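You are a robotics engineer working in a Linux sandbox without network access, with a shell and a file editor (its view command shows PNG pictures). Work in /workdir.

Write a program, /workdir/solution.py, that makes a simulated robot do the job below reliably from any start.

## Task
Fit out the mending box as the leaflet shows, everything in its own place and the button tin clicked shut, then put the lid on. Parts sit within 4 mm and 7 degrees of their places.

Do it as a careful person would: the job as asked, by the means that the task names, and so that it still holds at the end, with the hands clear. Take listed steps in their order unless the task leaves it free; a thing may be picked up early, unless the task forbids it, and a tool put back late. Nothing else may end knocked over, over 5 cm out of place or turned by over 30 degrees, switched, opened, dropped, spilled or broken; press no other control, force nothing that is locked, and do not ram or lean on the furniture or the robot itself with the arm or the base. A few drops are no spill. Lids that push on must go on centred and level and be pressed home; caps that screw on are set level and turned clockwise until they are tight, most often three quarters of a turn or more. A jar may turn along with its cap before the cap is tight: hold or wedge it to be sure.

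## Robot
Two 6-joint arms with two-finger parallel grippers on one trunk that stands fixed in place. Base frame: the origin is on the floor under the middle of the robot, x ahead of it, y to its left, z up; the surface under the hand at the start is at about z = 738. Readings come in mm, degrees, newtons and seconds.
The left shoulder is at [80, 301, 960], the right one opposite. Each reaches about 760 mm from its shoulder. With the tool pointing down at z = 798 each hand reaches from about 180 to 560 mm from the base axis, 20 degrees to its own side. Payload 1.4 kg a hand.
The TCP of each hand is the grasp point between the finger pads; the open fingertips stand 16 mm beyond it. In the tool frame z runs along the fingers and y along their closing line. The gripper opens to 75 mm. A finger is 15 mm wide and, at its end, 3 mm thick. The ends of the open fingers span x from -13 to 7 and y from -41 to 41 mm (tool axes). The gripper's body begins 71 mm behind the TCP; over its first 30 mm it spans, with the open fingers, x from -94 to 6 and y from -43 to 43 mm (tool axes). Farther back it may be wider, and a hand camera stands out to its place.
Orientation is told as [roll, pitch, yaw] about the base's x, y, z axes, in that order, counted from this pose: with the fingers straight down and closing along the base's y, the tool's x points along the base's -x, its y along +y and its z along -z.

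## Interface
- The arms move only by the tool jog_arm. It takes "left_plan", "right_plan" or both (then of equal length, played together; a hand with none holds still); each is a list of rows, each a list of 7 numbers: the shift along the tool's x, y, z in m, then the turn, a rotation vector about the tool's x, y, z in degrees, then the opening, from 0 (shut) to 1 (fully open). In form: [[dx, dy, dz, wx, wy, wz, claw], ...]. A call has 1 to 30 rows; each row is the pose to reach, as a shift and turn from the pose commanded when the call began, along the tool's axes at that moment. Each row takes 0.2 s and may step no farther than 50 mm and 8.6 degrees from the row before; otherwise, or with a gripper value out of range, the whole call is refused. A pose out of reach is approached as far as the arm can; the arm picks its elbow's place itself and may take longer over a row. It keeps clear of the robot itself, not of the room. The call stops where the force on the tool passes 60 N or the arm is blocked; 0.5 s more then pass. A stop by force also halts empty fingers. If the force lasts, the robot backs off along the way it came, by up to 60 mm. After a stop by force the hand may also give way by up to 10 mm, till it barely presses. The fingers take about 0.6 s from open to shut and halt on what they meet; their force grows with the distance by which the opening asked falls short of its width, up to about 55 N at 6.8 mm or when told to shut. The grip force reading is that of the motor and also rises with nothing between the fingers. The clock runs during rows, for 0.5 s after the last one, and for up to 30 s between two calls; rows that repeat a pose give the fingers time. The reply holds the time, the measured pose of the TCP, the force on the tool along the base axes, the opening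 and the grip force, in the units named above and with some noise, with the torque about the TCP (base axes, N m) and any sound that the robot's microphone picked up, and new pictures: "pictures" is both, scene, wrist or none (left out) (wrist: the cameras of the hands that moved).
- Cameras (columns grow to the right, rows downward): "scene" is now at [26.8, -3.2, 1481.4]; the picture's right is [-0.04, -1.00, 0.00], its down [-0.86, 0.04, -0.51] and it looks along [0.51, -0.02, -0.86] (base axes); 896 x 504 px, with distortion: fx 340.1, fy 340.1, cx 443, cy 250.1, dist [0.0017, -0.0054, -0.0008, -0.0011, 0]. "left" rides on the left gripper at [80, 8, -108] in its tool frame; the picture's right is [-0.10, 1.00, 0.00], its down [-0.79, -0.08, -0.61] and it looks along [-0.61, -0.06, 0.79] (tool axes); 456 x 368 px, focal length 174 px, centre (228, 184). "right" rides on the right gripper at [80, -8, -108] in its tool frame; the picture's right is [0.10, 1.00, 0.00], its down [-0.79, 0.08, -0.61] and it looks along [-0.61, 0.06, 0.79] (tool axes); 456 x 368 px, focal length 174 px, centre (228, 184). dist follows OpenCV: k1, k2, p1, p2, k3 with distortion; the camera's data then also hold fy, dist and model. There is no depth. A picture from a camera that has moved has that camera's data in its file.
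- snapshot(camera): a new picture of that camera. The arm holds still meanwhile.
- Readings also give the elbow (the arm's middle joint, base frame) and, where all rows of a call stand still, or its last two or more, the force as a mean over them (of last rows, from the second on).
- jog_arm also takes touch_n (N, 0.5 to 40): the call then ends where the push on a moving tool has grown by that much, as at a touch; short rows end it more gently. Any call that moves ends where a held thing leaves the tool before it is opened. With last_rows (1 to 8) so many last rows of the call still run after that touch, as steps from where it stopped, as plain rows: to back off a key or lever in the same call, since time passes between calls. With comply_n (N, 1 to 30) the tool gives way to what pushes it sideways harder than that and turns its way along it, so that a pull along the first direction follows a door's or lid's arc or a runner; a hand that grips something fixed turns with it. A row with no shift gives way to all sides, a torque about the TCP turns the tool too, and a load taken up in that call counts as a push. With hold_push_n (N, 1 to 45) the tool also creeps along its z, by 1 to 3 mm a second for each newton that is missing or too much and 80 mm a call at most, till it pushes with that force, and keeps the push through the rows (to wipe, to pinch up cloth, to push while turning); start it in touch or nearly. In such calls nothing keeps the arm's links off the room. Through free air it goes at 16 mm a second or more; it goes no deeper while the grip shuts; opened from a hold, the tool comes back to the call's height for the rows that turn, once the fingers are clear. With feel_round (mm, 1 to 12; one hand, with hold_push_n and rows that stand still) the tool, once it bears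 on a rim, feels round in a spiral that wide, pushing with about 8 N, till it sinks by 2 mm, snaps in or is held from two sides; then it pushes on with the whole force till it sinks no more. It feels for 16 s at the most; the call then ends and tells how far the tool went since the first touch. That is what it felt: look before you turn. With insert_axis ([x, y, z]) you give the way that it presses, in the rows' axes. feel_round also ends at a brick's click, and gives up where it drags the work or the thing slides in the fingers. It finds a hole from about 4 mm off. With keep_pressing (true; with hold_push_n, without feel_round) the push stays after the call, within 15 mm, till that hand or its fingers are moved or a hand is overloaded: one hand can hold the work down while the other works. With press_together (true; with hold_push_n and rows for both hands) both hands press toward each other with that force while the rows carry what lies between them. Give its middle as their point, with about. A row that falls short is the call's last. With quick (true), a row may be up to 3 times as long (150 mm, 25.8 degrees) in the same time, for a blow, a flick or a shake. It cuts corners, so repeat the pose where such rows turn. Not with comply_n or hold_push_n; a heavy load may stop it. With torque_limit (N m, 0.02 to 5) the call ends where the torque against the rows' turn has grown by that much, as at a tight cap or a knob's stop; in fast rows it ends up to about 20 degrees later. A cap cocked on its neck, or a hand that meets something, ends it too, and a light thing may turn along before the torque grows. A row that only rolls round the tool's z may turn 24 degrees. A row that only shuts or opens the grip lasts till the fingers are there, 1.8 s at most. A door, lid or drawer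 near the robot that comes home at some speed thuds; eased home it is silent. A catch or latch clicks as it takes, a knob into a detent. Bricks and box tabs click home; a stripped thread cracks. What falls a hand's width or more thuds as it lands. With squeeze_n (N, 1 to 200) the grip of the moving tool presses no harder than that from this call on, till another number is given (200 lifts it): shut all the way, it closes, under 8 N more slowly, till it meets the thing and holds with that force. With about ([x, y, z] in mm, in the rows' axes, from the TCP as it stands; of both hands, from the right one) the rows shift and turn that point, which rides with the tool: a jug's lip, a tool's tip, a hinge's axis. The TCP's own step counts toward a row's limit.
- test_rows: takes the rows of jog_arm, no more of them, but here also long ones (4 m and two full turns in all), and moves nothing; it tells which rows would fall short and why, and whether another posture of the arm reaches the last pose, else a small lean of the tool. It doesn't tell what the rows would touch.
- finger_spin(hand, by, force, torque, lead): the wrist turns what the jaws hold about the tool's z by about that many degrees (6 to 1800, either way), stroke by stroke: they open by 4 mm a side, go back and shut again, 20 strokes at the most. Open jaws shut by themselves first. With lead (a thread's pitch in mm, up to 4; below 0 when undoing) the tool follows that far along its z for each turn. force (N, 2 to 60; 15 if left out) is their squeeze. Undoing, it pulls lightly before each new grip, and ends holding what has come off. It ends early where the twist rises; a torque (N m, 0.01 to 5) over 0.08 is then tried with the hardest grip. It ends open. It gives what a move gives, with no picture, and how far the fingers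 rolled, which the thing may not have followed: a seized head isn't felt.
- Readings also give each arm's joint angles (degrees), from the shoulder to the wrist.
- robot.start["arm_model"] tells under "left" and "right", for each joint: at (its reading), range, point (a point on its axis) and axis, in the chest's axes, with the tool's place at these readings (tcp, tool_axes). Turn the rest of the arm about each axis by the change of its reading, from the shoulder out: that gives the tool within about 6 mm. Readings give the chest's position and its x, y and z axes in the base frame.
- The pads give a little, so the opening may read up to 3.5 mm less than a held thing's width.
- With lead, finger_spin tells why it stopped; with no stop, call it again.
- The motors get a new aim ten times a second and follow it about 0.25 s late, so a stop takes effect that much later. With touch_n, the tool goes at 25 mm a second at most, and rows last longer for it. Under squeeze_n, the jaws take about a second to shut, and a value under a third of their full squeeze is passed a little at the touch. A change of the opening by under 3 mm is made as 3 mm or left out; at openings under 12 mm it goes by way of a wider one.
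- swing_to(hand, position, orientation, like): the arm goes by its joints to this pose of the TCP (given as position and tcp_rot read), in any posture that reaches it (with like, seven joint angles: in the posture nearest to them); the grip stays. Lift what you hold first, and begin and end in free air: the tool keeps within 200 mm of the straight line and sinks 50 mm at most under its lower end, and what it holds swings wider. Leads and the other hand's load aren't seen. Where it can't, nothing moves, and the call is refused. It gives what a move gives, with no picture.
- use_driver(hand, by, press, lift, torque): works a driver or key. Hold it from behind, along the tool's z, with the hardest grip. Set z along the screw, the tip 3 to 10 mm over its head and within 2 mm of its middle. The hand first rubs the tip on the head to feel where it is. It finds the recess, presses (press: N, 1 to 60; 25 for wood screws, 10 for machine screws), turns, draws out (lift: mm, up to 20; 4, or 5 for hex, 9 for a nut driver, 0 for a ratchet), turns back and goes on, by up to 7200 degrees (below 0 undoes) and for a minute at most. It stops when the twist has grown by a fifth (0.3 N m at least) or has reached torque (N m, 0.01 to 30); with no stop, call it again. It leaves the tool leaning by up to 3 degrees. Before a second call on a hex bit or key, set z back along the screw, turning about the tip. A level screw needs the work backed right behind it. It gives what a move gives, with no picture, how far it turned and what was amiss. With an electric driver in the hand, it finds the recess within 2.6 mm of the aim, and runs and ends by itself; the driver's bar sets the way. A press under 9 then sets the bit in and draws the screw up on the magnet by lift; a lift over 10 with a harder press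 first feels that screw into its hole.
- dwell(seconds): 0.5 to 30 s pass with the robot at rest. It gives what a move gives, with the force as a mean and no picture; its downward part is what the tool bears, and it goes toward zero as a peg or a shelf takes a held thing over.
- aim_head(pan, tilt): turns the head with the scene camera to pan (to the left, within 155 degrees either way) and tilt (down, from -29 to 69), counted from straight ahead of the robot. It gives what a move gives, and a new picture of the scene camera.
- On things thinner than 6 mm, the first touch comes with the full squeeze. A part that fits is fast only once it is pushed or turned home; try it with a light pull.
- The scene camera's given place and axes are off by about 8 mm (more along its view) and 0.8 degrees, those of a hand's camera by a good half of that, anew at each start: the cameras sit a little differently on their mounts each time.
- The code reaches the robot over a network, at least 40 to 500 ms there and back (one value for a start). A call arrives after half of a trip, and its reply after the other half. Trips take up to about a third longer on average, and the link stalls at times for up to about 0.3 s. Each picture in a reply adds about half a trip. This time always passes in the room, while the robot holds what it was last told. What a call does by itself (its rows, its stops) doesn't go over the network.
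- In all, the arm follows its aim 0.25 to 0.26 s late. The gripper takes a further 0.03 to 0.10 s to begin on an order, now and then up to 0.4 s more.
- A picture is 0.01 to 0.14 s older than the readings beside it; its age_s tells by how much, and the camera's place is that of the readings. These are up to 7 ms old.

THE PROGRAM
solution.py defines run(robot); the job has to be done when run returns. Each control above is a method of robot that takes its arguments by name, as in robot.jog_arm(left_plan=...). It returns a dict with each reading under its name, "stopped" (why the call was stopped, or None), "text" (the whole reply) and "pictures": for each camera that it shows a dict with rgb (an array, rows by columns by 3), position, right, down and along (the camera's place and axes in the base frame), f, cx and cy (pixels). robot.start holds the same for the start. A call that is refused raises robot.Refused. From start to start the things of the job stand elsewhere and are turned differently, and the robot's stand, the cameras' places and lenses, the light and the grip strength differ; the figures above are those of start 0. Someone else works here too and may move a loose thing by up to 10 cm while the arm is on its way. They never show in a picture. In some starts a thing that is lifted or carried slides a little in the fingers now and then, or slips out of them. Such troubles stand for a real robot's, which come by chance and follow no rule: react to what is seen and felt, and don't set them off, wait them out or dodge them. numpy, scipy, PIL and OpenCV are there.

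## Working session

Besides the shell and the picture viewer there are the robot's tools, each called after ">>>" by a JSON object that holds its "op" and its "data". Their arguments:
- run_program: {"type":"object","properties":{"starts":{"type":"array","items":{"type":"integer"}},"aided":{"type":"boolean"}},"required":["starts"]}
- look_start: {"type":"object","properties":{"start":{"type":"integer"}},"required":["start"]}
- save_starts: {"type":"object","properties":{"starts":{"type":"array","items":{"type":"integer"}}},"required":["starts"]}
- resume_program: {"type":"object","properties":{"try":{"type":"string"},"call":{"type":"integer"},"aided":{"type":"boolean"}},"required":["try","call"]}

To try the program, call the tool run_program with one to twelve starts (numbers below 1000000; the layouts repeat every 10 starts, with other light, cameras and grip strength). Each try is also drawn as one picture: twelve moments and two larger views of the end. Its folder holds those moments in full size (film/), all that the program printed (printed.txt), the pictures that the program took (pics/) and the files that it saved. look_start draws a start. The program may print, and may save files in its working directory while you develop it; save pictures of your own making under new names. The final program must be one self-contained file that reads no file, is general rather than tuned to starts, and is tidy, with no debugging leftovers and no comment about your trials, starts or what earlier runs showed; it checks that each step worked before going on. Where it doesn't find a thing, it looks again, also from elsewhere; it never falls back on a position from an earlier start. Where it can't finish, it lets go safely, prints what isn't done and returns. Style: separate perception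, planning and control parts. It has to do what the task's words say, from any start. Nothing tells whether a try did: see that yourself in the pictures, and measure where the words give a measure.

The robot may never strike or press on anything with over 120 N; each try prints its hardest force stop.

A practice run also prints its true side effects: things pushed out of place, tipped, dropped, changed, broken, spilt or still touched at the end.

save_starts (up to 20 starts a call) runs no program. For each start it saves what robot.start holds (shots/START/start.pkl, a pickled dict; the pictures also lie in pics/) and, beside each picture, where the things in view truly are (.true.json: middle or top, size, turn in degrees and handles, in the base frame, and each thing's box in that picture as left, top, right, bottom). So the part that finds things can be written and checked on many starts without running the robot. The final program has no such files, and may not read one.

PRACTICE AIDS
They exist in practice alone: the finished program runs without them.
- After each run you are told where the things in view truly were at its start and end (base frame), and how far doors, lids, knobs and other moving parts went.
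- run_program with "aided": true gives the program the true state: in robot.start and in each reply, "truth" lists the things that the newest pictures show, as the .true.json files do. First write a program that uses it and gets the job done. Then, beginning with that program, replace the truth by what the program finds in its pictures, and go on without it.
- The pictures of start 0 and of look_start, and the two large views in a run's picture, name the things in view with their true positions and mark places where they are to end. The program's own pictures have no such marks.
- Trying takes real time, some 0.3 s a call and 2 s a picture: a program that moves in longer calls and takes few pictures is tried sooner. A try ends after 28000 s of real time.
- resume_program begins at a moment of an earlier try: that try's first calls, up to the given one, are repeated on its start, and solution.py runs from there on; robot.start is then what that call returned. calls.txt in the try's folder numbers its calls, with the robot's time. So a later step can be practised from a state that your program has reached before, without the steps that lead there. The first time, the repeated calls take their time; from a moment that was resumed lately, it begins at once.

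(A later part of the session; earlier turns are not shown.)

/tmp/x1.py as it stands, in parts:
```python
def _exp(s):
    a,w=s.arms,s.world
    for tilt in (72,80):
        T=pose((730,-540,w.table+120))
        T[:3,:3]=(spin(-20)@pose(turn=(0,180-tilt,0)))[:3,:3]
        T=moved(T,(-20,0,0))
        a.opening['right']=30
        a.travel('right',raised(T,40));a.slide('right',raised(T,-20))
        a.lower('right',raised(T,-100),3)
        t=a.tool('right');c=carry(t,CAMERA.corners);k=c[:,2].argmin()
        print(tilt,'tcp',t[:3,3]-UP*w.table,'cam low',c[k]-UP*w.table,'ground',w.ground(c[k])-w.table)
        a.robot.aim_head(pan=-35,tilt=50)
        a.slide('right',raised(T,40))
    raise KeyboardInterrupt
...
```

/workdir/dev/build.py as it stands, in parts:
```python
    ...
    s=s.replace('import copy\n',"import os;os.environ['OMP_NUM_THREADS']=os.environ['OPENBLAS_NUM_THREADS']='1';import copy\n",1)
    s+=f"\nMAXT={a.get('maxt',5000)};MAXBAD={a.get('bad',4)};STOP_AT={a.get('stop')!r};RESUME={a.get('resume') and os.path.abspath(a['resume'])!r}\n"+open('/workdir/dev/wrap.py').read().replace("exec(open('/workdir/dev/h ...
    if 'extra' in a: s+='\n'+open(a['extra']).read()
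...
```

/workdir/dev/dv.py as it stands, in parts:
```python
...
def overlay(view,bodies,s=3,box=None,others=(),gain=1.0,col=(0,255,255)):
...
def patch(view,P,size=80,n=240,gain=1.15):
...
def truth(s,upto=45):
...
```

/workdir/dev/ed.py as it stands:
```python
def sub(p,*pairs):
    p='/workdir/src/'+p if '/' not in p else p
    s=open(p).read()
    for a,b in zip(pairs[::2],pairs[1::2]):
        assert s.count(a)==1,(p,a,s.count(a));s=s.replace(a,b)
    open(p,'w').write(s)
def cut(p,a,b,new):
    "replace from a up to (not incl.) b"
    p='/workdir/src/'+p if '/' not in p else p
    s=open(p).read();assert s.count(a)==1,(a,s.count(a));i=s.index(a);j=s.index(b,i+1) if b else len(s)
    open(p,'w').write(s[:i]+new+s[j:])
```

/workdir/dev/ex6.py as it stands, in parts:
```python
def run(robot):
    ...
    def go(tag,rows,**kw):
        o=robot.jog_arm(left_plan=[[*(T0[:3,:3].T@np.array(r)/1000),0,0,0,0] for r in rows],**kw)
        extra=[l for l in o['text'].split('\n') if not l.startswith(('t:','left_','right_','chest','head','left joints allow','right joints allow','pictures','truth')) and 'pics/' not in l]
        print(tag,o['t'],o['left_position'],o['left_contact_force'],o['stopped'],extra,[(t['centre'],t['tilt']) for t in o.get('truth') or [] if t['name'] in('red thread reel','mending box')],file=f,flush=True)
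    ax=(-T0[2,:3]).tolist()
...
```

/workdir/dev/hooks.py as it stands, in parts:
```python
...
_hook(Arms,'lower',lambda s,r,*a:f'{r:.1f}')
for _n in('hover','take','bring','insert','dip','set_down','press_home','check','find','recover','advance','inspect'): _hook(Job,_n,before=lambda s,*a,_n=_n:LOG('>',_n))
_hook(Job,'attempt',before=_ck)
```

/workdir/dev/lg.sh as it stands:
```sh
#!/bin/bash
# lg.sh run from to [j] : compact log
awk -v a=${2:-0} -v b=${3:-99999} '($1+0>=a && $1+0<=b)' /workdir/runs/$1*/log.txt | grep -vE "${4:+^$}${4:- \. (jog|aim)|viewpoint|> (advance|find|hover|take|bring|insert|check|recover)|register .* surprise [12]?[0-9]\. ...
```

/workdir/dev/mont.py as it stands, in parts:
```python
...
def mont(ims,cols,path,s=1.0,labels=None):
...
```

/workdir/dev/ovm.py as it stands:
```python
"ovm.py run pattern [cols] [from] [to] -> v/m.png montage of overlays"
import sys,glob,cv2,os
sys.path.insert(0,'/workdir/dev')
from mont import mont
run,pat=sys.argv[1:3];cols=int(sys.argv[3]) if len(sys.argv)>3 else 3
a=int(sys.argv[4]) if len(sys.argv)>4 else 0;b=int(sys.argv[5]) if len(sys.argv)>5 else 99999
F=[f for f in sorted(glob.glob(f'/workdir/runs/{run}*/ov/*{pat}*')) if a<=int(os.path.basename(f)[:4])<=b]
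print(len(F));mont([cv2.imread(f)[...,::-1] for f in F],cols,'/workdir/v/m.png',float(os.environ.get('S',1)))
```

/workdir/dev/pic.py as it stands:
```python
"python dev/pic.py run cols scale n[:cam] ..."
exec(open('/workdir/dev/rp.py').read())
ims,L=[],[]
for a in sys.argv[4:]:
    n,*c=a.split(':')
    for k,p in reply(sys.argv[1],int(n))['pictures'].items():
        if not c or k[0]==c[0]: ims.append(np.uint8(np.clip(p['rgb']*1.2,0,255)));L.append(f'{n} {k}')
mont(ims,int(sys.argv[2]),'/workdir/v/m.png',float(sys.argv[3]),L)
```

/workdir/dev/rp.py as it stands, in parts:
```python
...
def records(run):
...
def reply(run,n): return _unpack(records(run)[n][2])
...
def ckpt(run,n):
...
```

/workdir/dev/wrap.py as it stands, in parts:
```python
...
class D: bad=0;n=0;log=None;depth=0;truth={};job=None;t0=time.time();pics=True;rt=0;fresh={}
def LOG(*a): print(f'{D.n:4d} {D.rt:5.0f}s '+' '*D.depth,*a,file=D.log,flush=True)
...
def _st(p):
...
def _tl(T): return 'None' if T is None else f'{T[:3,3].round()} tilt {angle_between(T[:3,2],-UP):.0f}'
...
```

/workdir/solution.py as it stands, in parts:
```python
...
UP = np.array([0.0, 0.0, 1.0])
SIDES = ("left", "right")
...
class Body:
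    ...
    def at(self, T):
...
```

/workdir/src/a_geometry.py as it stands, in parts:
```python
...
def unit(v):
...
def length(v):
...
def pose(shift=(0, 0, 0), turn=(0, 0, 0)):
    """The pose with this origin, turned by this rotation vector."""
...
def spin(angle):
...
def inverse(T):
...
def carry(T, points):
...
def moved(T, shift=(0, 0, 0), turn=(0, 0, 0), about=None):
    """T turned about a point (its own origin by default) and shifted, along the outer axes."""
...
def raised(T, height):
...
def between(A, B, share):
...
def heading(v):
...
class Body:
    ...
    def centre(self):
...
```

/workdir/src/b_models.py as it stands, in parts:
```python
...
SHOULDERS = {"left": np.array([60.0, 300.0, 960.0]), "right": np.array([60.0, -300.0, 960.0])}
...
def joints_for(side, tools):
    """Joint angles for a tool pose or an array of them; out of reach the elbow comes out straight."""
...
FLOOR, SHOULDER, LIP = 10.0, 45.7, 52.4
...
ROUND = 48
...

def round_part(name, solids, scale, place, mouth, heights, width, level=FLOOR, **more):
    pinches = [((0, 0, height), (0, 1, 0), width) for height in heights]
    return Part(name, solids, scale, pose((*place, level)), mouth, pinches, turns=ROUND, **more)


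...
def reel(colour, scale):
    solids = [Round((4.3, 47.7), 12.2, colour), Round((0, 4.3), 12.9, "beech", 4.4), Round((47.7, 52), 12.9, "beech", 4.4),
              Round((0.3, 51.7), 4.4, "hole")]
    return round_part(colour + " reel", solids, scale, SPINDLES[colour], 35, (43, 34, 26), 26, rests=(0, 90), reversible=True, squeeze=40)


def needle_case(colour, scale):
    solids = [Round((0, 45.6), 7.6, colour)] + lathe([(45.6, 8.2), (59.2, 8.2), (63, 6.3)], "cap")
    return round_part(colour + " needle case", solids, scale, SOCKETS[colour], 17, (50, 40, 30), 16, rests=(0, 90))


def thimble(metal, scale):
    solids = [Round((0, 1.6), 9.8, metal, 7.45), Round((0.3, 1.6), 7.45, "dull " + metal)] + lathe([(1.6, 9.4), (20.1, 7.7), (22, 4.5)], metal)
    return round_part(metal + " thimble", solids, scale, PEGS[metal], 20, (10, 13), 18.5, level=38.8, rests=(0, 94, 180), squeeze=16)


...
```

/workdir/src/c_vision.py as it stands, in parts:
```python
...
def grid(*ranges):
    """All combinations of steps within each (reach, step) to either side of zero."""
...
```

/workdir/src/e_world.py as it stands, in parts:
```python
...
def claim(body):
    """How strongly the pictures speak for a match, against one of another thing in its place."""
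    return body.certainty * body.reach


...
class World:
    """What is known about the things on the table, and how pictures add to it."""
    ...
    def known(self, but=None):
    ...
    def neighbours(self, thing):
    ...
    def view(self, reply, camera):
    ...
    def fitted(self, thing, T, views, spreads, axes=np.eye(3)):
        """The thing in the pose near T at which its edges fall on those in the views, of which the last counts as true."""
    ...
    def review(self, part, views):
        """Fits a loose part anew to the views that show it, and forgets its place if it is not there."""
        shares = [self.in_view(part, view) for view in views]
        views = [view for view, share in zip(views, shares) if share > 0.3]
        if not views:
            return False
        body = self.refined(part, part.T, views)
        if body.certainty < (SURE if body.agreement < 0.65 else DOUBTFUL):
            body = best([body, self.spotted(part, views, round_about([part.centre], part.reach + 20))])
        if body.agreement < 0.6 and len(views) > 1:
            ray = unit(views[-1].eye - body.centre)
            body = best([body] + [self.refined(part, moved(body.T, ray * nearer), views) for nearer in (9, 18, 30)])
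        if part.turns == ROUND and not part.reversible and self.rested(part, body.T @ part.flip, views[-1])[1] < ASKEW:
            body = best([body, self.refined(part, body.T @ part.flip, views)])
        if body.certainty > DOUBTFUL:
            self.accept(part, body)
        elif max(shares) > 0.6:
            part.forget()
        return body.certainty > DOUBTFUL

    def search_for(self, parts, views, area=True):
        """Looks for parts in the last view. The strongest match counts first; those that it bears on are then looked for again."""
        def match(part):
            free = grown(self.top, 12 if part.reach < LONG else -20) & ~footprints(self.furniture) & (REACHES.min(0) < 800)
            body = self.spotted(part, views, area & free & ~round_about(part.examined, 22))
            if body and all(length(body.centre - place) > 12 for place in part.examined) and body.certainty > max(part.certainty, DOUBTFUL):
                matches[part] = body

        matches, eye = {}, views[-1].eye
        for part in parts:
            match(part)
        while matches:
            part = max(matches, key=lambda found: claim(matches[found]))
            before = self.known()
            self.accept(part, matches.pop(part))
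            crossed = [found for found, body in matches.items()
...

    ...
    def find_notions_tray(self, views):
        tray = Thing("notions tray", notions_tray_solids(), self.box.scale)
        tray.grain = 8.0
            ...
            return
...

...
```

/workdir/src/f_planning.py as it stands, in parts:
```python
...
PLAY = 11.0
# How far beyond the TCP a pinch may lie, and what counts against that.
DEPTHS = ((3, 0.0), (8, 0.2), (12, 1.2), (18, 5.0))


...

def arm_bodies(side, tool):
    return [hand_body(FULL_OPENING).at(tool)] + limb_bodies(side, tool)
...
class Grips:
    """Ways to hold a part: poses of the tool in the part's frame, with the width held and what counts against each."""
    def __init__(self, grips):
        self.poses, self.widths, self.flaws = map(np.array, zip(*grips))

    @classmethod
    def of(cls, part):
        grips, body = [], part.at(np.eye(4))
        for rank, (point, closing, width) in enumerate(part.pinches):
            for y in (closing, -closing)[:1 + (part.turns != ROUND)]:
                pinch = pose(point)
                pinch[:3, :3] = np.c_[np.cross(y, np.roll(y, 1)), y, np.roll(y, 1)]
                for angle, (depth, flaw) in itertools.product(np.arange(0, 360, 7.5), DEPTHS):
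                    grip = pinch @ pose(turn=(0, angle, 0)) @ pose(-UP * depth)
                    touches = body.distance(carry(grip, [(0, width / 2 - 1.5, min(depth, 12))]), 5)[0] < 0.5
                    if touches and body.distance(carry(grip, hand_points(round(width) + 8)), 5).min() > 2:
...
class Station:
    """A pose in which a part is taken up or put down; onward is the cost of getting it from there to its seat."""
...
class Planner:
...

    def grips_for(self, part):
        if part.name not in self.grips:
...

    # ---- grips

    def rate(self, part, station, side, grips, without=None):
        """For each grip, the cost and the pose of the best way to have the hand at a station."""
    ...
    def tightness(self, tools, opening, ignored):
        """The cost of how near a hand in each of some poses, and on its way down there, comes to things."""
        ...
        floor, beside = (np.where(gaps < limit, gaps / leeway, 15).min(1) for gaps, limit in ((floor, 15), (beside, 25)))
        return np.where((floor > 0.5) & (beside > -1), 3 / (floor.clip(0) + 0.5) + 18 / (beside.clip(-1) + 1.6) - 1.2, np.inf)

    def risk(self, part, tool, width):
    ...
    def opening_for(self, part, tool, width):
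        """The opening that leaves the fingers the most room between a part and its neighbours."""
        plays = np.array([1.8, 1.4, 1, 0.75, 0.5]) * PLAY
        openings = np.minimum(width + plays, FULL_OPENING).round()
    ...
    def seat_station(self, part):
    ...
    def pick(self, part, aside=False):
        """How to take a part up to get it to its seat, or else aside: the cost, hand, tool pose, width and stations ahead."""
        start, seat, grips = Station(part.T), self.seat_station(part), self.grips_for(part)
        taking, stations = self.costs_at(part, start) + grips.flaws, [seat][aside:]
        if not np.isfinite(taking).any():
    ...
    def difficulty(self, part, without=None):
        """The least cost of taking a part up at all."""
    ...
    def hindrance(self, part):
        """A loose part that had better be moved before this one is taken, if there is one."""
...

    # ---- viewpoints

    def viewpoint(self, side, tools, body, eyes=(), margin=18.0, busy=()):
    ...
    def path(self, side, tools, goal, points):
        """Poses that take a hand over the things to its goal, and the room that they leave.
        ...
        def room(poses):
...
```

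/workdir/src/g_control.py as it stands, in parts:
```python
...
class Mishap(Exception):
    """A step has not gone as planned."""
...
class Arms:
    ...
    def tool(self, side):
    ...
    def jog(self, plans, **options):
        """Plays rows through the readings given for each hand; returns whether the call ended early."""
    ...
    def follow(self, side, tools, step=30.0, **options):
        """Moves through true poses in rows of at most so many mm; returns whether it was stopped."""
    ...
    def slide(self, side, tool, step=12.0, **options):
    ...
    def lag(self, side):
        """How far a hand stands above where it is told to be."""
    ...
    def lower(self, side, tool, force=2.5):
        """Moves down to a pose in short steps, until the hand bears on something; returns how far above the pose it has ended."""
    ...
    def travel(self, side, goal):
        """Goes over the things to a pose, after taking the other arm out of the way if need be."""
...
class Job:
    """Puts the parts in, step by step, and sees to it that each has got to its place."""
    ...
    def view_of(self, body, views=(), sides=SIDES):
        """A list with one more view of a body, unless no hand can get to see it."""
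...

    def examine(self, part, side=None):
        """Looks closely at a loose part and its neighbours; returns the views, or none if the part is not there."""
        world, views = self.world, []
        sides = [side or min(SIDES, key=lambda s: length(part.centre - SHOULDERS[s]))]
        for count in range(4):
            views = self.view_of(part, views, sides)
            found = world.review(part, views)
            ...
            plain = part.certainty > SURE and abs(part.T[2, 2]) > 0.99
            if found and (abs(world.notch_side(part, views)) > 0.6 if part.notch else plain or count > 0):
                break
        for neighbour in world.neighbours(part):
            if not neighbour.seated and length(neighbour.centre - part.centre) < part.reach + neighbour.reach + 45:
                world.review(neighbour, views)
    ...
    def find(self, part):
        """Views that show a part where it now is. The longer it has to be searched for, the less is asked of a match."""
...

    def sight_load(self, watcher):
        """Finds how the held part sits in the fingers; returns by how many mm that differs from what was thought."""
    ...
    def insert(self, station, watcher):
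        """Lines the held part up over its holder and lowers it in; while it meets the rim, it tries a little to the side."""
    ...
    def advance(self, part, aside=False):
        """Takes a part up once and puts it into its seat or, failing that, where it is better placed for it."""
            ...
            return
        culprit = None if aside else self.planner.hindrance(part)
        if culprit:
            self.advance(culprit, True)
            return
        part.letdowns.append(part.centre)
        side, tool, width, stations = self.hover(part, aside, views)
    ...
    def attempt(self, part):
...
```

>>> {"op": "resume_program", "data": {"try": "020_start11", "call": 45, "aided": true}}

```text
start 11: the program ran to its end; ended at 214 s after 41 calls; force stops 0; side effects: none; picture: runs/023_start11/film.png
truly, at the start (base frame, mm): mending box middle [530.0, 41.0, 764.0], turned -98.0 degrees; long divider middle [495.0, -216.0, 761.0], turned -7.0 degrees; short divider middle [459.0, -159.0, 761.0], turned -7.0 degrees; short divider middle [541.0, -195.0, 761.0], turned -7.0 degrees; mending box lid middle [483.0, -317.0, 773.0], turned -7.0 degrees; white thread reel middle [586.0, 244.0, 767.0], turned -43.0 degrees; yellow thread reel middle [511.0, 259.0, 767.0], turned -13.0 degrees; red thread reel middle [652.0, 427.0, 767.0], turned -59.0 degrees; green thread reel middle [569.0, 389.0, 767.0], turned -97.0 degrees; blue thread reel middle [628.0, 247.0, 767.0], turned -97.0 degrees; black thread reel middle [807.0, 378.0, 761.0], turned 119.0 degrees; gold thimble middle [372.0, 260.0, 752.0], turned -169.0 degrees; silver thimble middle [448.0, 436.0, 749.0], turned -141.0 degrees; green needle case middle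 [508.0, 320.0, 772.0], turned -81.0 degrees; purple needle case middle [501.0, 464.0, 772.0], turned -97.0 degrees; pin cushion middle [577.0, 455.0, 768.0], turned -97.0 degrees
truly, at the end (base frame, mm): mending box middle [530.0, 41.0, 764.0], turned -98.0 degrees; long divider middle [495.0, -216.0, 761.0], turned -7.0 degrees; short divider middle [459.0, -159.0, 761.0], turned -7.0 degrees; short divider middle [541.0, -195.0, 761.0], turned -7.0 degrees; mending box lid middle [483.0, -317.0, 773.0], turned -7.0 degrees; white thread reel middle [586.0, 244.0, 767.0], turned -43.0 degrees; yellow thread reel middle [511.0, 259.0, 767.0], turned -13.0 degrees; red thread reel middle [652.0, 427.0, 767.0], turned -59.0 degrees; green thread reel middle [569.0, 389.0, 767.0], turned -97.0 degrees; blue thread reel middle [628.0, 247.0, 767.0], turned -97.0 degrees; gold thimble middle [372.0, 260.0, 752.0], turned -169.0 degrees; green needle case middle [508.0, 320.0, 772.0], turned -81.0 degrees; button tin middle [561.0, 322.0, 764.0], turned -97.0 degrees; tape measure middle [412.0, 379.0, 766.0], turned 173.0 degrees; darning mushroom middle [488.0, 368.0, 772.0], turned 174.0 degrees; button tin lid middle [426.0, 473.0, 747.0], turned -97.0 degrees
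72 tcp [ 711.3 -540.4   20.6] cam low [ 594.6 -476.6  -40.6] ground 0.0
80 tcp [ 710.6 -539.6   18.9] cam low [ 589.5 -516.8  -60.2] ground 0.0
stopped
```

```bash
cd /workdir && grep -E "aim|lower" -B1 runs/023_start11/log.txt | cut -c1-120; python dev/pic.py 023_start11 1 1.2 85
```

```text
  64   187s   . jog r 1  [710.7, -543.6, 753.6] F [-1.8, 0.4, 0.4] w 30.1 
  64   187s  lower 0.6 [0.1s]
  65   189s  . aim  0 {'pan': -35, 'tilt': 50} [565.4, 76.4, 860.6] F [1.0, -0.3, 0.1] w 75.0 
--
  84   210s   . jog r 1  [710.0, -541.9, 752.1] F [-2.9, 0.9, 0.8] w 30.1 
  84   210s  lower -1.1 [0.1s]
  85   211s  . aim  0 {'pan': -35, 'tilt': 50} [565.4, 76.4, 860.6] F [0.8, -0.4, 0.9] w 75.0 
```

View /workdir/v/m.png

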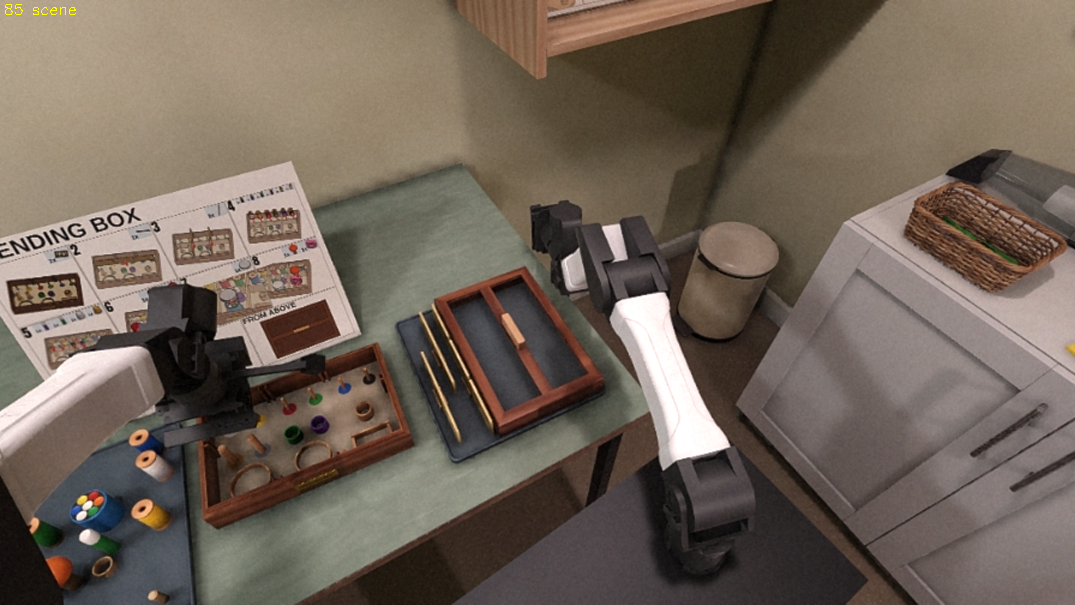

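```bash
cd /workdir && sed -i "s/(730,-540,/(815,-310,/; s/spin(-20)/spin(-1)/; s/pan=-35/pan=-20/" /tmp/x1.py && python dev/build.py resume=runs/020_start11/ck45.pkl extra=/tmp/x1.py
```

```text
2601 lines
```

>>> {"op": "resume_program", "data": {"try": "020_start11", "call": 45, "aided": true}}

```text
start 11: the program ran to its end; ended at 199 s after 25 calls; force stops 0; side effects: none; picture: runs/024_start11/film.png
truly, at the start (base frame, mm): mending box middle [530.0, 41.0, 764.0], turned -98.0 degrees; long divider middle [495.0, -216.0, 761.0], turned -7.0 degrees; short divider middle [459.0, -159.0, 761.0], turned -7.0 degrees; short divider middle [541.0, -195.0, 761.0], turned -7.0 degrees; mending box lid middle [483.0, -317.0, 773.0], turned -7.0 degrees; white thread reel middle [586.0, 244.0, 767.0], turned -43.0 degrees; yellow thread reel middle [511.0, 259.0, 767.0], turned -13.0 degrees; red thread reel middle [652.0, 427.0, 767.0], turned -59.0 degrees; green thread reel middle [569.0, 389.0, 767.0], turned -97.0 degrees; blue thread reel middle [628.0, 247.0, 767.0], turned -97.0 degrees; black thread reel middle [807.0, 378.0, 761.0], turned 119.0 degrees; gold thimble middle [372.0, 260.0, 752.0], turned -169.0 degrees; silver thimble middle [448.0, 436.0, 749.0], turned -141.0 degrees; green needle case middle [508.0, 320.0, 772.0], turned -81.0 degrees; purple needle case middle [501.0, 464.0, 772.0], turned -97.0 degrees; pin cushion middle [577.0, 455.0, 768.0], turned -97.0 degrees
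truly, at the end (base frame, mm): mending box middle [530.0, 41.0, 764.0], turned -98.0 degrees; long divider middle [495.0, -216.0, 761.0], turned -7.0 degrees; short divider middle [459.0, -159.0, 761.0], turned -7.0 degrees; short divider middle [541.0, -195.0, 761.0], turned -7.0 degrees; mending box lid middle [483.0, -317.0, 773.0], turned -7.0 degrees; white thread reel middle [586.0, 244.0, 767.0], turned -43.0 degrees; yellow thread reel middle [511.0, 259.0, 767.0], turned -13.0 degrees; red thread reel middle [652.0, 427.0, 767.0], turned -59.0 degrees; green thread reel middle [569.0, 389.0, 767.0], turned -97.0 degrees; blue thread reel middle [628.0, 247.0, 767.0], turned -97.0 degrees; black thread reel middle [807.0, 378.0, 761.0], turned 119.0 degrees; gold thimble middle [372.0, 260.0, 752.0], turned -169.0 degrees; green needle case middle [508.0, 320.0, 772.0], turned -81.0 degrees; button tin middle [561.0, 322.0, 764.0], turned -97.0 degrees; tape measure middle [412.0, 379.0, 766.0], turned 173.0 degrees; darning mushroom middle [488.0, 368.0, 772.0], turned 174.0 degrees
72 tcp [ 797.1 -309.9   63.2] cam low [ 665.8 -328.     1. ] ground 0.0
80 tcp [ 796.1 -309.7   83.2] cam low [ 675.  -327.7    2.8] ground 0.0
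stopped
```

```bash
cd /workdir && cat > /tmp/e3.py <<'EOF'
import sys;sys.path.insert(0,'dev')
from ed import *
F='f_planning.py';G='g_control.py'
sub(F,'DEPTHS = ((3, 0.0), (8, 0.2), (12, 1.2), (18, 5.0))','DEPTHS = ((3, 0.0), (8, 0.2), (12, 1.2), (18, 5.0))\nSTRETCHED, STRETCHED_DEPTHS = 715, ((8, 0.2), (12, 1.2), (15, 2.5), (18, 5.0), (20, 8.0), (22, 14.0))',
'''    def of(cls, part):''','''    def of(cls, part, step=7.5, depths=DEPTHS):''',
'itertools.product(np.arange(0, 360, 7.5), DEPTHS)','itertools.product(np.arange(0, 360, step), depths)',
'min(depth, 12))]), 5)[0] < 0.5','np.clip(12, depth - 6, depth))]), 5)[0] < 0.5',
'''        self.poses, self.widths, self.flaws = map(np.array, zip(*grips))
''','''        self.grips = list(grips)
        self.poses, self.widths, self.flaws = map(np.array, zip(*self.grips))
''',
'''    # ---- grips

''','''    def stretch_for(self, part):
        """Adds the best of a much finer choice of grips for a part that an arm barely reaches."""
        fine = Grips.of(part, 1.0, STRETCHED_DEPTHS)
        costs = np.min([self.rate(part, Station(part.T), side, fine)[0] for side in SIDES], 0) + fine.flaws
        self.grips[part.name] = Grips(self.grips_for(part).grips + [fine.grips[k] for k in np.argsort(costs)[:12]])

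''',
'''    def grips_for(self, part):''','''    # ---- grips

    def grips_for(self, part):''',
'''        return np.where((floor > 0.5) & (beside > -1), 3 / (floor.clip(0) + 0.5) + 18 / (beside.clip(-1) + 1.6) - 1.2, np.inf)''',
'''        costs = 3 / (floor.clip(0) + 0.5) + 18 / (beside.clip(-1) + 1.6) + 25 * (-1 - beside).clip(0) - 1.2
        return np.where((floor > 0.3) & (beside > -2), costs, np.inf)''',
'plays = np.array([1.8, 1.4, 1, 0.75, 0.5]) * PLAY','plays = np.array([1.8, 1.4, 1, 0.75, 0.5, 0.35]) * PLAY',
'''        start, seat, grips = Station(part.T), self.seat_station(part), self.grips_for(part)
''','''        if min(length((part.centre - SHOULDERS[side])[:2]) for side in SIDES) > STRETCHED:
            self.stretch_for(part)
        start, seat, grips = Station(part.T), self.seat_station(part), self.grips_for(part)
''')
sub('b_models.py','(43, 34, 26), 26','(43, 34, 26, 49), 26')
sub(G,'''plain or count > 0):''','''count >= min(int(part.failures) + (not plain), 2)):''',
'''        for neighbour in world.neighbours(part):
            if not neighbour.seated and length''','''        for neighbour in world.known(part):
            if neighbour.T is not None and not neighbour.seated and length''')
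EOF
python /tmp/e3.py; cat > /tmp/t.py <<'EOF'
exec(open('/workdir/dev/rp.py').read())
import resource
for run,n,nm in (('020_start15',281,'black reel'),('020_start11',237,'black reel'),('020_start12',502,'silver thimble'),('020_start19',59,'long divider')):
    job=ckpt(run,n);w,pl=job.world,job.planner;p={p.name:p for p in w.parts}[nm];p.failures=0
    print(_st(p));r=pl.pick(p)
    if r[2] is not None: print((inverse(p.T)@r[2])[:3,3],pl.opening_for(p,r[2],r[3]),pl.risk(p,r[2],r[3]),w.calibration.room(r[1],r[2]),resource.getrusage(0).ru_maxrss//1000)
EOF
python /tmp/t.py;  X="path|register" W=170 dev/lg.sh 020_start12 496 503; S=1 python dev/ovm.py 020_start12 silver 1 496 503
```

```text
[803.2 193.1 770.7] tilt 0 cert 0.58 terr [ 2.2 -0.9  0.7]
 281     0s  pick black reel cost 16.7 left [792. 195. 799.] tilt 65 width 26.73350900929079 stations 36 [9.0s]
[-10.8   1.4  55.5] 47.0 2.837918200058267 2.2004506498158207 458
[809.  376.5 761.8] tilt 0 cert 0.57 terr [ 2.  -1.5  0.8]
 237     0s  pick black reel cost inf None None width None stations 0 [2.8s]
[401.9 384.7 755.6] tilt 94 cert 0.26 terr [1.9 0.7 2.6]
 502     0s  pick silver thimble cost inf None None width None stations 0 [0.1s]
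[ 570.3 -149.4  766. ] tilt 0 cert 0.26 terr [ 0.3 -4.4 -2. ]
  59     0s  pick long divider cost 42.7 right [ 459. -170.  792.] tilt 22 width 4.244427969968469 stations 1 [0.3s]
[-113.     0.    48.5] 24.0 32.68874764976994 61.66430904778109 504
497 review silver thimble False None
500 search_for SilThi:0
500 pick silver thimble cost 16.3 left [407 386 766] tilt 4 width 17 stations 71
502 review silver thimble True [401.9 384.7 755.6] tilt 94 cert 0.26 terr [1.9 0.7 2.6]
502 pick silver thimble cost inf None None width None stations 0
502 MISHAP hover no hand can get it to its place
502 ATTEMPT silver thimble 1.0 real 1605 cpu 179
502 END ['silver thimble', 'button tin', 'pin cushion', 'tin lid', 'darning mushroom', 'tape measure', 'box lid'] real 1605 cpu 179
1
```

```bash
cd /workdir && python - <<'EOF'
exec(open('/workdir/dev/rp.py').read())
job=ckpt('020_start12',502);w=job.world;p={p.name:p for p in w.parts}['silver thimble']
ims=[]
for n in (500,502):
    v=w.view(reply('020_start12',n),'left');pv=patch(v,p.centre,90,450);ims.append(overlay(pv,[p,w.trays[0]],1))
mont(ims,2,'v/m.png',1,['500','502'])
EOF
```

```text
(no output)
```

View /workdir/v/m.png

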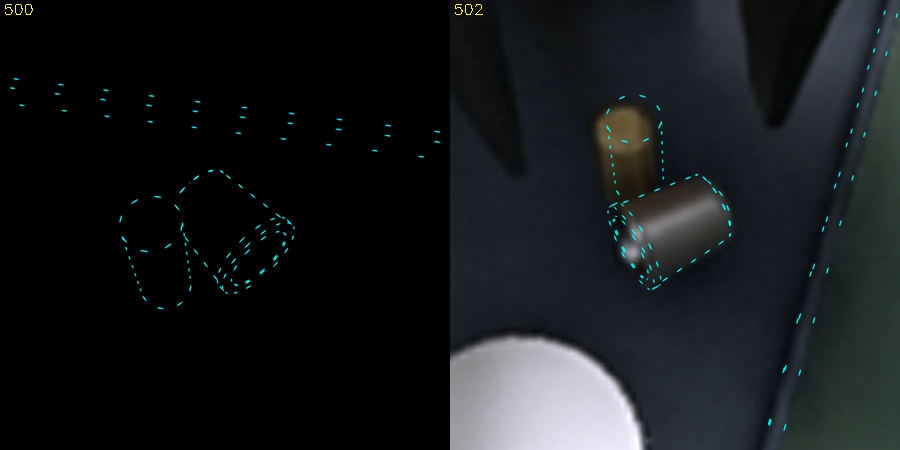

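```bash
cd /workdir && cat > /tmp/e4.py <<'EOF'
import sys;sys.path.insert(0,'dev')
from ed import *
F='f_planning.py';G='g_control.py';E='e_world.py';B='b_models.py'
sub(F,'''            for y in (closing, -closing)[:1 + (part.turns != ROUND)]:
''','''            endwise = part.turns == ROUND and closing[2] > 0
            for y in (closing, -closing)[:1 + (endwise or part.turns != ROUND)]:
''','itertools.product(np.arange(0, 360, step), depths)','itertools.product([0] if endwise else np.arange(0, 360, step), depths)')
sub(B,'''def round_part(name, solids, scale, place, mouth, heights, width, level=FLOOR, **more):
    pinches = [((0, 0, height), (0, 1, 0), width) for height in heights]
''','''def round_part(name, solids, scale, place, mouth, heights, width, long=0, level=FLOOR, **more):
    """A part that is pinched across at some heights, or end to end if it is told how long it is."""
    pinches = [((0, 0, height), (0, 1, 0), width) for height in heights] + [((0, 0, long / 2), UP, long)] * (long > 0)
''','(43, 34, 26, 49), 26,','(43, 34, 26, 49), 26, 52,','(50, 40, 30), 16,','(50, 40, 30), 16, 63,','(10, 13), 18.5,','(10, 13), 18.5, 22,')
sub(E,'''    def search_for(self, parts, views, area=True):''','''    def review_tray(self, views):
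        """Fits the notions tray to close views, which place its pegs and stands better than the head's."""
        for tray in self.trays[:1]:
            body = self.fitted(tray, tray.T, views, (2.5, 2.5, 0.2, 0.03, 0.03, 0.8))
            tray.T = pose((*body.T[:2, 3], self.table), UP * heading(body.T[:3, 0])) if body.agreement > 0.5 else tray.T

    def search_for(self, parts, views, area=True):''')
sub(G,'''        for neighbour in world.known(part):
''','''        if not views:
            return []
        world.review_tray(views)
        for neighbour in world.known(part):
''')
EOF
python /tmp/e4.py; cat > /tmp/t.py <<'EOF'
exec(open('/workdir/dev/rp.py').read())
f=World.fitted
def g(s,t,T,*a):
    b=f(s,t,T,*a)
    if t.name=='notions tray': print(' tray',round(b.agreement,2),b.T[:3,3],round(heading(b.T[:3,0]),1))
    return b
World.fitted=g
for run,n,nm in (('020_start11',237,'black reel'),('020_start12',502,'silver thimble')):
    job=ckpt(run,n);w,pl=job.world,job.planner;p={p.name:p for p in w.parts}[nm];p.failures=0;w.furniture=w.furniture[:2]
    print(w.trays[0].T[:3,3],heading(w.trays[0].T[:3,0]))
    R=records(run)
    for k in [k for k in R if k<=n and 'left' in R[k][2]['pictures'] and R[k][2]['left_position'][1]>230][-8:]: w.review_tray([w.view(reply(run,k),'left')])
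    print(_st(p));r=pl.pick(p)
    if r[2] is not None: print((inverse(p.T)@r[2])[:3,3],pl.opening_for(p,r[2],r[3]),pl.risk(p,r[2],r[3]),w.calibration.room(r[1],r[2]))
EOF
python /tmp/t.py
```

```text
[524.7 361.5 735.3] -6.876902637945049
 tray 0.62 [527.7 363.8 735.4] -6.9
 tray 0.72 [526.8 364.3 735.2] -7.0
 tray 0.78 [527.  364.  735.2] -7.3
 tray 0.61 [527.1 363.9 735.2] -7.2
 tray 0.76 [528.3 364.7 734.9] -7.3
 tray 0.63 [529.2 363.3 734.9] -7.4
 tray 0.49 [529.6 361.9 734.9] -6.9
 tray 0.52 [529.  364.2 734.9] -7.6
[809.  376.5 761.8] tilt 0 cert 0.57 terr [ 2.  -1.5  0.8]
 237     0s  pick black reel cost inf None None width None stations 0 [3.0s]
[517.7 343.7 741.5] -1.302145551115918
 tray 0.83 [518.8 347.  741.4] -0.9
 tray 0.86 [518.9 346.6 741. ] -1.2
 tray 0.65 [519.4 347.2 740.7] -1.4
 tray 0.59 [520.2 347.7 740.7] -1.3
 tray 0.79 [520.3 347.  741.1] -1.1
 tray 0.74 [519.8 348.  741. ] -1.5
 tray 0.83 [519.7 347.8 741.1] -1.6
 tray 0.81 [519.3 345.7 740.6] -1.4
[401.9 384.7 755.6] tilt 94 cert 0.26 terr [1.9 0.7 2.6]
 502     0s  pick silver thimble cost 17.9 left [401. 384. 768.] tilt 4 width 20.50548372850755 stations 71 [2.7s]
[-0.  12.  10.3] 36.0 2.250763396756347 55.033970622372614
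```

```bash
cd /workdir && cat > /tmp/e5.py <<'EOF'
import sys;sys.path.insert(0,'dev')
from ed import *
F='f_planning.py';G='g_control.py';E='e_world.py';B='b_models.py'
sub(F,'''        if min(length((part.centre - SHOULDERS[side])[:2]) for side in SIDES) > STRETCHED:
            self.stretch_for(part)
''','',
', (20, 8.0), (22, 14.0))',', (20, 9.0))','STRETCHED, STRETCHED_DEPTHS = 715,','STRETCHED, STRETCHED_DEPTHS = 680,',
'''def arm_bodies(side, tool):''','''def nearer_side(thing):
    return min(SIDES, key=lambda side: length(thing.centre - SHOULDERS[side]))


def to_shoulder(thing):
    """The level way from a thing to the nearer shoulder."""
    return (SHOULDERS[nearer_side(thing)] - thing.centre) * (1, 1, 0)


def arm_bodies(side, tool):''',
'''        costs = np.min([self.rate(part, Station(part.T), side, fine)[0] for side in SIDES], 0) + fine.flaws
''','''        costs = self.rate(part, Station(part.T), nearer_side(part), fine)[0] + fine.flaws
''',
'''    # ---- viewpoints
''','''    def tipping(self, part):
        """Where the nearer hand's shut fingers bear on a standing part, and where they are drawn to, to tip it toward the robot."""
        back, top = unit(to_shoulder(part)), 2 * part.centre[2] - part.foot
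        starts = np.array([spin(heading(-back) + yaw) @ pose(turn=(0, 118 + pitch, 0)) @ spin(roll)
                           for yaw, pitch, roll in grid((20, 4), (14, 2), (85, 170))])
        starts[:, :3, 3] = (*part.centre[:2], top + 2.5) + 4 * back - 15 * starts[:, :3, 2]
        ends, room = pose(42 * back) @ starts, self.world.calibration.room(nearer_side(part), starts)
        costs = np.where(room > 0.3, 10 / (room.clip(0) + 1), np.inf) + sum(self.tightness(tools, 0, (part,)) for tools in (starts, ends))
        return (starts[costs.argmin()], ends[costs.argmin()]) if np.isfinite(costs.min()) else (None, None)

    # ---- viewpoints
''')
sub(G,'''    def examine(self, part, side=None):''','''    def examine(self, part):''',
'''        sides = [side or min(SIDES, key=lambda s: length(part.centre - SHOULDERS[s]))]
''','','self.view_of(part, views, sides)','self.view_of(part, views, [nearer_side(part)])',
'''    def sight_load(self, watcher):''','''    def tip_nearer(self, part):
        """Lays a reel that stands too far off to be gripped on its side, toward the robot."""
        arms, side = self.arms, nearer_side(part)
        start, end = self.planner.tipping(part)
        if start is None:
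            raise Mishap("no hand can reach it")
        arms.opening[side] = 0
        arms.travel(side, raised(start, 20))
        arms.lower(side, raised(start, 1))
        depth = arms.lag(side) + 4
        arms.follow(side, [raised(start, -depth), raised(end, -depth - 2), raised(end, 40)], 4.0)
        back = unit(to_shoulder(part))
        edge = (*part.centre[:2], part.foot) + back * part.pinches[0][2] / 2
        part.T = moved(part.T, turn=90 * np.cross(UP, back), about=edge)

    def sight_load(self, watcher):''',
'''        culprit = None if aside else self.planner.hindrance(part)
        if culprit:
            self.advance(culprit, True)
            return
''','''        far = length(to_shoulder(part)) > STRETCHED
        if far:
            self.planner.stretch_for(part)
        culprit = None if aside else self.planner.hindrance(part)
        if culprit:
            self.advance(culprit, True)
            return
        if far and "reel" in part.name and abs(part.T[2, 2]) > 0.9 and self.planner.difficulty(part) > 18 - 4 * part.failures:
            self.tip_nearer(part)
            return
''')
s=open('dev/hooks.py').read().replace("'insert','dip'","'insert','tip_nearer','dip'");open('dev/hooks.py','w').write(s)
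EOF
python /tmp/e5.py; grep -n "def grid" -A4 src/*.py; cat > /tmp/x2.py <<'EOF'
_fo=Job.fit_out
def _exp(s):
    s.world.furniture=s.world.furniture[:2];p={p.name:p for p in s.world.parts}[PART];p.failures=0
    while not p.seated: s.attempt(p)
    raise KeyboardInterrupt
Job.fit_out=_exp
PART='black reel'
EOF
ls runs/020_start11/ck*; python dev/build.py resume=runs/020_start11/ck45.pkl extra=/tmp/x2.py bad=2
```

```text
src/c_vision.py:198:def grid(*ranges):
src/c_vision.py-199-    """All combinations of steps within each (reach, step) to either side of zero."""
src/c_vision.py-200-    axes = [np.arange(-int(reach / step), int(reach / step) + 1) * step for reach, step in ranges]
src/c_vision.py-201-    return np.stack(np.meshgrid(*axes, indexing="ij"), -1).reshape(-1, len(axes)).astype(float)
runs/020_start11/ck122.pkl
runs/020_start11/ck146.pkl
runs/020_start11/ck166.pkl
runs/020_start11/ck190.pkl
runs/020_start11/ck212.pkl
runs/020_start11/ck235.pkl
runs/020_start11/ck237.pkl
runs/020_start11/ck239.pkl
runs/020_start11/ck241.pkl
runs/020_start11/ck243.pkl
runs/020_start11/ck256.pkl
runs/020_start11/ck271.pkl
runs/020_start11/ck45.pkl
runs/020_start11/ck69.pkl
runs/020_start11/ck99.pkl
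2652 lines
```

>>> {"op": "resume_program", "data": {"try": "020_start11", "call": 45, "aided": true}}

```text
start 11: the program ran to its end; ended at 187 s after 7 calls; force stops 0; side effects: none; picture: runs/025_start11/film.png
truly, at the start (base frame, mm): mending box middle [530.0, 41.0, 764.0], turned -98.0 degrees; long divider middle [495.0, -216.0, 761.0], turned -7.0 degrees; short divider middle [459.0, -159.0, 761.0], turned -7.0 degrees; short divider middle [541.0, -195.0, 761.0], turned -7.0 degrees; mending box lid middle [483.0, -317.0, 773.0], turned -7.0 degrees; white thread reel middle [586.0, 244.0, 767.0], turned -43.0 degrees; yellow thread reel middle [511.0, 259.0, 767.0], turned -13.0 degrees; red thread reel middle [652.0, 427.0, 767.0], turned -59.0 degrees; green thread reel middle [569.0, 389.0, 767.0], turned -97.0 degrees; blue thread reel middle [628.0, 247.0, 767.0], turned -97.0 degrees; black thread reel middle [807.0, 378.0, 761.0], turned 119.0 degrees; gold thimble middle [372.0, 260.0, 752.0], turned -169.0 degrees; silver thimble middle [448.0, 436.0, 749.0], turned -141.0 degrees; green needle case middle [508.0, 320.0, 772.0], turned -81.0 degrees; purple needle case middle [501.0, 464.0, 772.0], turned -97.0 degrees; pin cushion middle [577.0, 455.0, 768.0], turned -97.0 degrees
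truly, at the end (base frame, mm): mending box middle [530.0, 41.0, 764.0], turned -98.0 degrees; long divider middle [495.0, -216.0, 761.0], turned -7.0 degrees; short divider middle [459.0, -159.0, 761.0], turned -7.0 degrees; short divider middle [541.0, -195.0, 761.0], turned -7.0 degrees; mending box lid middle [483.0, -317.0, 773.0], turned -7.0 degrees; white thread reel middle [586.0, 244.0, 767.0], turned -43.0 degrees; yellow thread reel middle [511.0, 259.0, 767.0], turned -13.0 degrees; red thread reel middle [652.0, 427.0, 767.0], turned -59.0 degrees; green thread reel middle [569.0, 389.0, 767.0], turned -97.0 degrees; blue thread reel middle [628.0, 247.0, 767.0], turned -97.0 degrees; black thread reel middle [807.0, 378.0, 761.0], turned 119.0 degrees; gold thimble middle [372.0, 260.0, 752.0], turned -169.0 degrees; silver thimble middle [448.0, 436.0, 749.0], turned -141.0 degrees; green needle case middle [508.0, 320.0, 772.0], turned -81.0 degrees; purple needle case middle [501.0, 464.0, 772.0], turned -97.0 degrees; pin cushion middle [577.0, 455.0, 768.0], turned -97.0 degrees
stopped
```

```bash
cd /workdir && python - <<'EOF'
import sys;sys.path.insert(0,'dev')
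from ed import *
sub('f_planning.py','for yaw, pitch, roll in grid((20, 4), (14, 2), (85, 170))])','for yaw, pitch in grid((20, 4), (14, 2)) for roll in (-90, 90)])')
EOF
cat > /tmp/t.py <<'EOF'
exec(open('/workdir/dev/rp.py').read())
for run,n,nm in (('020_start11',237,'black reel'),('020_start15',281,'black reel')):
    job=ckpt(run,n);w,pl=job.world,job.planner;p={p.name:p for p in w.parts}[nm];p.failures=0;w.furniture=w.furniture[:2];T=p.T
    for extra in (0,12) if n==237 else (18,30):
        back=unit(to_shoulder(p.at(T)));p.T=moved(T,-extra*back)
        a,b=pl.tipping(p)
        if a is not None: print(_tl(a),w.calibration.room('left',a),pl.tightness(np.array([a,b]),0,(p,)),joints_for('left',a))
        edge=(*p.centre[:2],p.foot)+back*13;p.T=moved(p.T,turn=90*np.cross(UP,back),about=edge);print(_st(p))
        pl.grips={};pl.stretch_for(p);print(pl.difficulty(p))
EOF
python /tmp/t.py;python dev/build.py resume=runs/020_start11/ck45.pkl extra=/tmp/x2.py bad=2
```

```text
[791. 379. 794.] tilt 74 19.788760401016987 [0.1 0.1] [  6.4  83.2  51.5 -28.1  15.9  94.7]
[770.3 372.5 748.9] tilt 90 cert 0.57 terr [-36.7  -5.5 -12.1]
17.766349058289574
[803. 380. 794.] tilt 74 8.27690274664775 [0.1 0.1] [  6.4  87.4  42.4 -23.1  15.9  94.7]
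[782.2 373.8 748.9] tilt 90 cert 0.57 terr [-24.8  -4.2 -12.1]
20.658050038616594
[803. 196. 804.] tilt 76 22.710919760223362 [0.1 0.1] [ -8.8  87.9  41.1 -24.7  11.   92.8]
[781.7 196.2 757. ] tilt 90 cert 0.58 terr [-19.3   2.2 -13. ]
9.389768466777085
[815. 194. 804.] tilt 76 10.66154241023537 [0.1 0.1] [ -8.8  95.1  25.8 -16.6  11.   92.8]
[793.6 194.5 757. ] tilt 90 cert 0.58 terr [ -7.4   0.5 -13. ]
inf
2652 lines
```

>>> {"op": "resume_program", "data": {"try": "020_start11", "call": 45, "aided": true}}

```text
start 11: the program ran to its end; ended at 298 s after 44 calls; force stops 0; side effects: none; picture: runs/026_start11/film.png
truly, at the start (base frame, mm): mending box middle [530.0, 41.0, 764.0], turned -98.0 degrees; long divider middle [495.0, -216.0, 761.0], turned -7.0 degrees; short divider middle [459.0, -159.0, 761.0], turned -7.0 degrees; short divider middle [541.0, -195.0, 761.0], turned -7.0 degrees; mending box lid middle [483.0, -317.0, 773.0], turned -7.0 degrees; white thread reel middle [586.0, 244.0, 767.0], turned -43.0 degrees; yellow thread reel middle [511.0, 259.0, 767.0], turned -13.0 degrees; red thread reel middle [652.0, 427.0, 767.0], turned -59.0 degrees; green thread reel middle [569.0, 389.0, 767.0], turned -97.0 degrees; blue thread reel middle [628.0, 247.0, 767.0], turned -97.0 degrees; black thread reel middle [807.0, 378.0, 761.0], turned 119.0 degrees; gold thimble middle [372.0, 260.0, 752.0], turned -169.0 degrees; silver thimble middle [448.0, 436.0, 749.0], turned -141.0 degrees; green needle case middle [508.0, 320.0, 772.0], turned -81.0 degrees; purple needle case middle [501.0, 464.0, 772.0], turned -97.0 degrees; pin cushion middle [577.0, 455.0, 768.0], turned -97.0 degrees
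truly, at the end (base frame, mm): mending box middle [530.0, 41.0, 764.0], turned -98.0 degrees; long divider middle [495.0, -216.0, 761.0], turned -7.0 degrees; short divider middle [459.0, -159.0, 761.0], turned -7.0 degrees; short divider middle [541.0, -195.0, 761.0], turned -7.0 degrees; mending box lid middle [483.0, -317.0, 773.0], turned -7.0 degrees; white thread reel middle [586.0, 244.0, 767.0], turned -43.0 degrees; yellow thread reel middle [511.0, 259.0, 767.0], turned -13.0 degrees; red thread reel middle [652.0, 427.0, 767.0], turned -59.0 degrees; green thread reel middle [569.0, 389.0, 767.0], turned -97.0 degrees; blue thread reel middle [628.0, 247.0, 767.0], turned -97.0 degrees; black thread reel middle [835.0, 385.0, 748.0], turned 104.0 degrees; gold thimble middle [372.0, 260.0, 752.0], turned -169.0 degrees; silver thimble middle [448.0, 436.0, 749.0], turned -141.0 degrees; green needle case middle [508.0, 320.0, 772.0], turned -81.0 degrees; purple needle case middle [501.0, 464.0, 772.0], turned -97.0 degrees; pin cushion middle [577.0, 455.0, 768.0], turned -97.0 degrees
stopped
```

```bash
cd /workdir && X="path|register" W=150 dev/lg.sh 026_start11 46 62 j | grep -v viewpoint;  X="path|register" W=150 dev/lg.sh 026_start11 63 200
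```

```text
46  jog l 19 [759.3, 342.1, 860.8] F [-2.1, 0.1, 0.0] w 75.0 
47  jog l 1 {'pictures': 'wrist'} [759.3, 342.6, 861.0] F [-1.2, -0.5, 0.6] w 75.0 
47 review black reel True [808.7 374.6 760.6] tilt 0 cert 0.30 terr [1.7 -3.4 -0.4]
47 > tip_nearer
48  jog l 24 [759.1, 367.4, 855.6] F [0.0, 0.7, 0.0] w 0.0 
49  jog l 21 [795.7, 375.3, 808.8] F [-2.9, -0.4, 0.7] w 0.0 
50  jog l 1 [796.1, 372.6, 804.7] F [1.0, -0.4, -0.1] w 0.0 
51  jog l 1 [795.8, 373.6, 800.4] F [-0.1, 0.5, 0.4] w 0.0 
52  jog l 1 [795.9, 374.5, 797.4] F [-2.1, -0.5, 0.3] w 0.0 
53  jog l 1 [796.0, 375.5, 793.7] F [-0.4, 0.7, -0.6] w 0.0 
54  jog l 1 [796.2, 376.6, 788.7] F [-1.7, 1.1, 0.1] w 0.0 
54 lower -0.1
55  jog l 24 [754.1, 372.7, 819.1] F [1.7, -0.4, -0.8] w 0.0 
56  jog l 2 [754.6, 372.7, 827.0] F [-0.1, 1.3, -0.3] w 0.0 
56 ATTEMPT black reel 0.25 real 19 cpu 3
56 > advance
56 > find
57  jog l 11 [721.7, 351.2, 865.0] F [-2.8, 0.7, -0.3] w 75.0 
58  jog l 1 {'pictures': 'wrist'} [722.1, 351.4, 866.0] F [-1.6, 0.9, 0.6] w 75.0 
58 review black reel False None
59  jog l 21 [352.9, 319.3, 975.1] F [-0.6, -0.8, -1.0] w 75.0 
60  jog l 24 [67.1, 568.9, 970.6] F [0.3, 0.4, 0.3] w 75.0 
61  jog l 1 [51.0, 568.4, 971.4] F [0.0, -0.9, -0.3] w 75.0 
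62  jog r 2 [337.4, -305.8, 977.8] F [-0.2, -0.3, 0.6] w 75.0 
65 search_for BlaRee:37
68 review black reel True [837.5 385.4 747.2] tilt 90 cert 0.47 terr [2.5 0.4 -0.8]
70 review black reel True [837.7 379.8 748] tilt 90 cert 0.32 terr [2.7 -5.2 0]
70 pick black reel cost inf None None width None stations 0
70 MISHAP hover no hand can get it to its place
70 ATTEMPT black reel 1.25 real 45 cpu 7
72 review black reel True [839.3 376.1 747.9] tilt 90 cert 0.51 terr [4.3 -8.9 -0.1]
75 review black reel True [835.7 376.5 752.2] tilt 91 cert 0.15 terr [0.7 -8.5 4.2]
78 review black reel True [837.7 381.6 748.2] tilt 90 cert 0.21 terr [2.7 -3.4 0.2]
80 search_for BlaRee:0
86 search_for BlaRee:0
86 search_for BlaRee:0
89 search_for BlaRee:0
89 pick black reel cost inf None None width None stations 0
89 MISHAP hover no hand can get it to its place
89 ATTEMPT black reel 2.25 real 83 cpu 14
89 END ['long divider', 'short divider 1', 'short divider 2', 'white reel', 'yellow reel', 'red reel', 'green reel', 'blue reel', 'black reel', 'green
```

```bash
cd /workdir && ls runs/026_start11/film runs/026_start11/ov; sed -n 1,16p runs/026_start11/calls.txt | cut -c1-100; cat > /tmp/x3.py <<'EOF'
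def _exp(s):
    arms=s.arms;s.world.furniture=s.world.furniture[:2];part={p.name:p for p in s.world.parts}['black reel'];part.failures=1
    s.find(part);side='left';start,end=s.planner.tipping(part)
    arms.opening[side] = 0
    arms.travel(side, raised(start, 20))
    arms.lower(side, raised(start, 1))
    depth = arms.lag(side) + 4
    for k in np.linspace(0,1,8):
        arms.slide(side,between(raised(start,-depth),raised(end,-depth-2),k),4.0);arms.jog({side:[arms.commanded[side]]},pictures='wrist')
        LOG('reel',D.truth['black thread reel'][0]['centre'],carry(arms.tool(side),(0,0,15)))
    raise KeyboardInterrupt
Job.fit_out=_exp
EOF
python dev/build.py resume=runs/020_start11/ck45.pkl extra=/tmp/x3.py bad=2
```

```text
runs/026_start11/film:
00_164s.png
01_179s.png
02_194s.png
03_217s.png
04_219s.png
05_220s.png
06_232s.png
07_248s.png
08_264s.png
09_284s.png
10_286s.png
11_298s.png

runs/026_start11/ov:
0047_review_black_reel.jpg
0068_review_black_reel.jpg
0070_review_black_reel.jpg
0072_review_black_reel.jpg
0075_review_black_reel.jpg
0078_review_black_reel.jpg
1 1.3 s jog_arm
2 4.2 s jog_arm
3 6.6 s jog_arm
4 12.1 s jog_arm
5 15.0 s jog_arm
6 16.4 s aim_head
7 18.2 s aim_head
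8 45.3 s jog_arm
9 50.5 s jog_arm
10 51.4 s jog_arm
11 55.7 s jog_arm
12 56.5 s jog_arm
13 60.8 s jog_arm
14 61.7 s jog_arm
15 69.0 s jog_arm
16 72.8 s jog_arm
2657 lines
```

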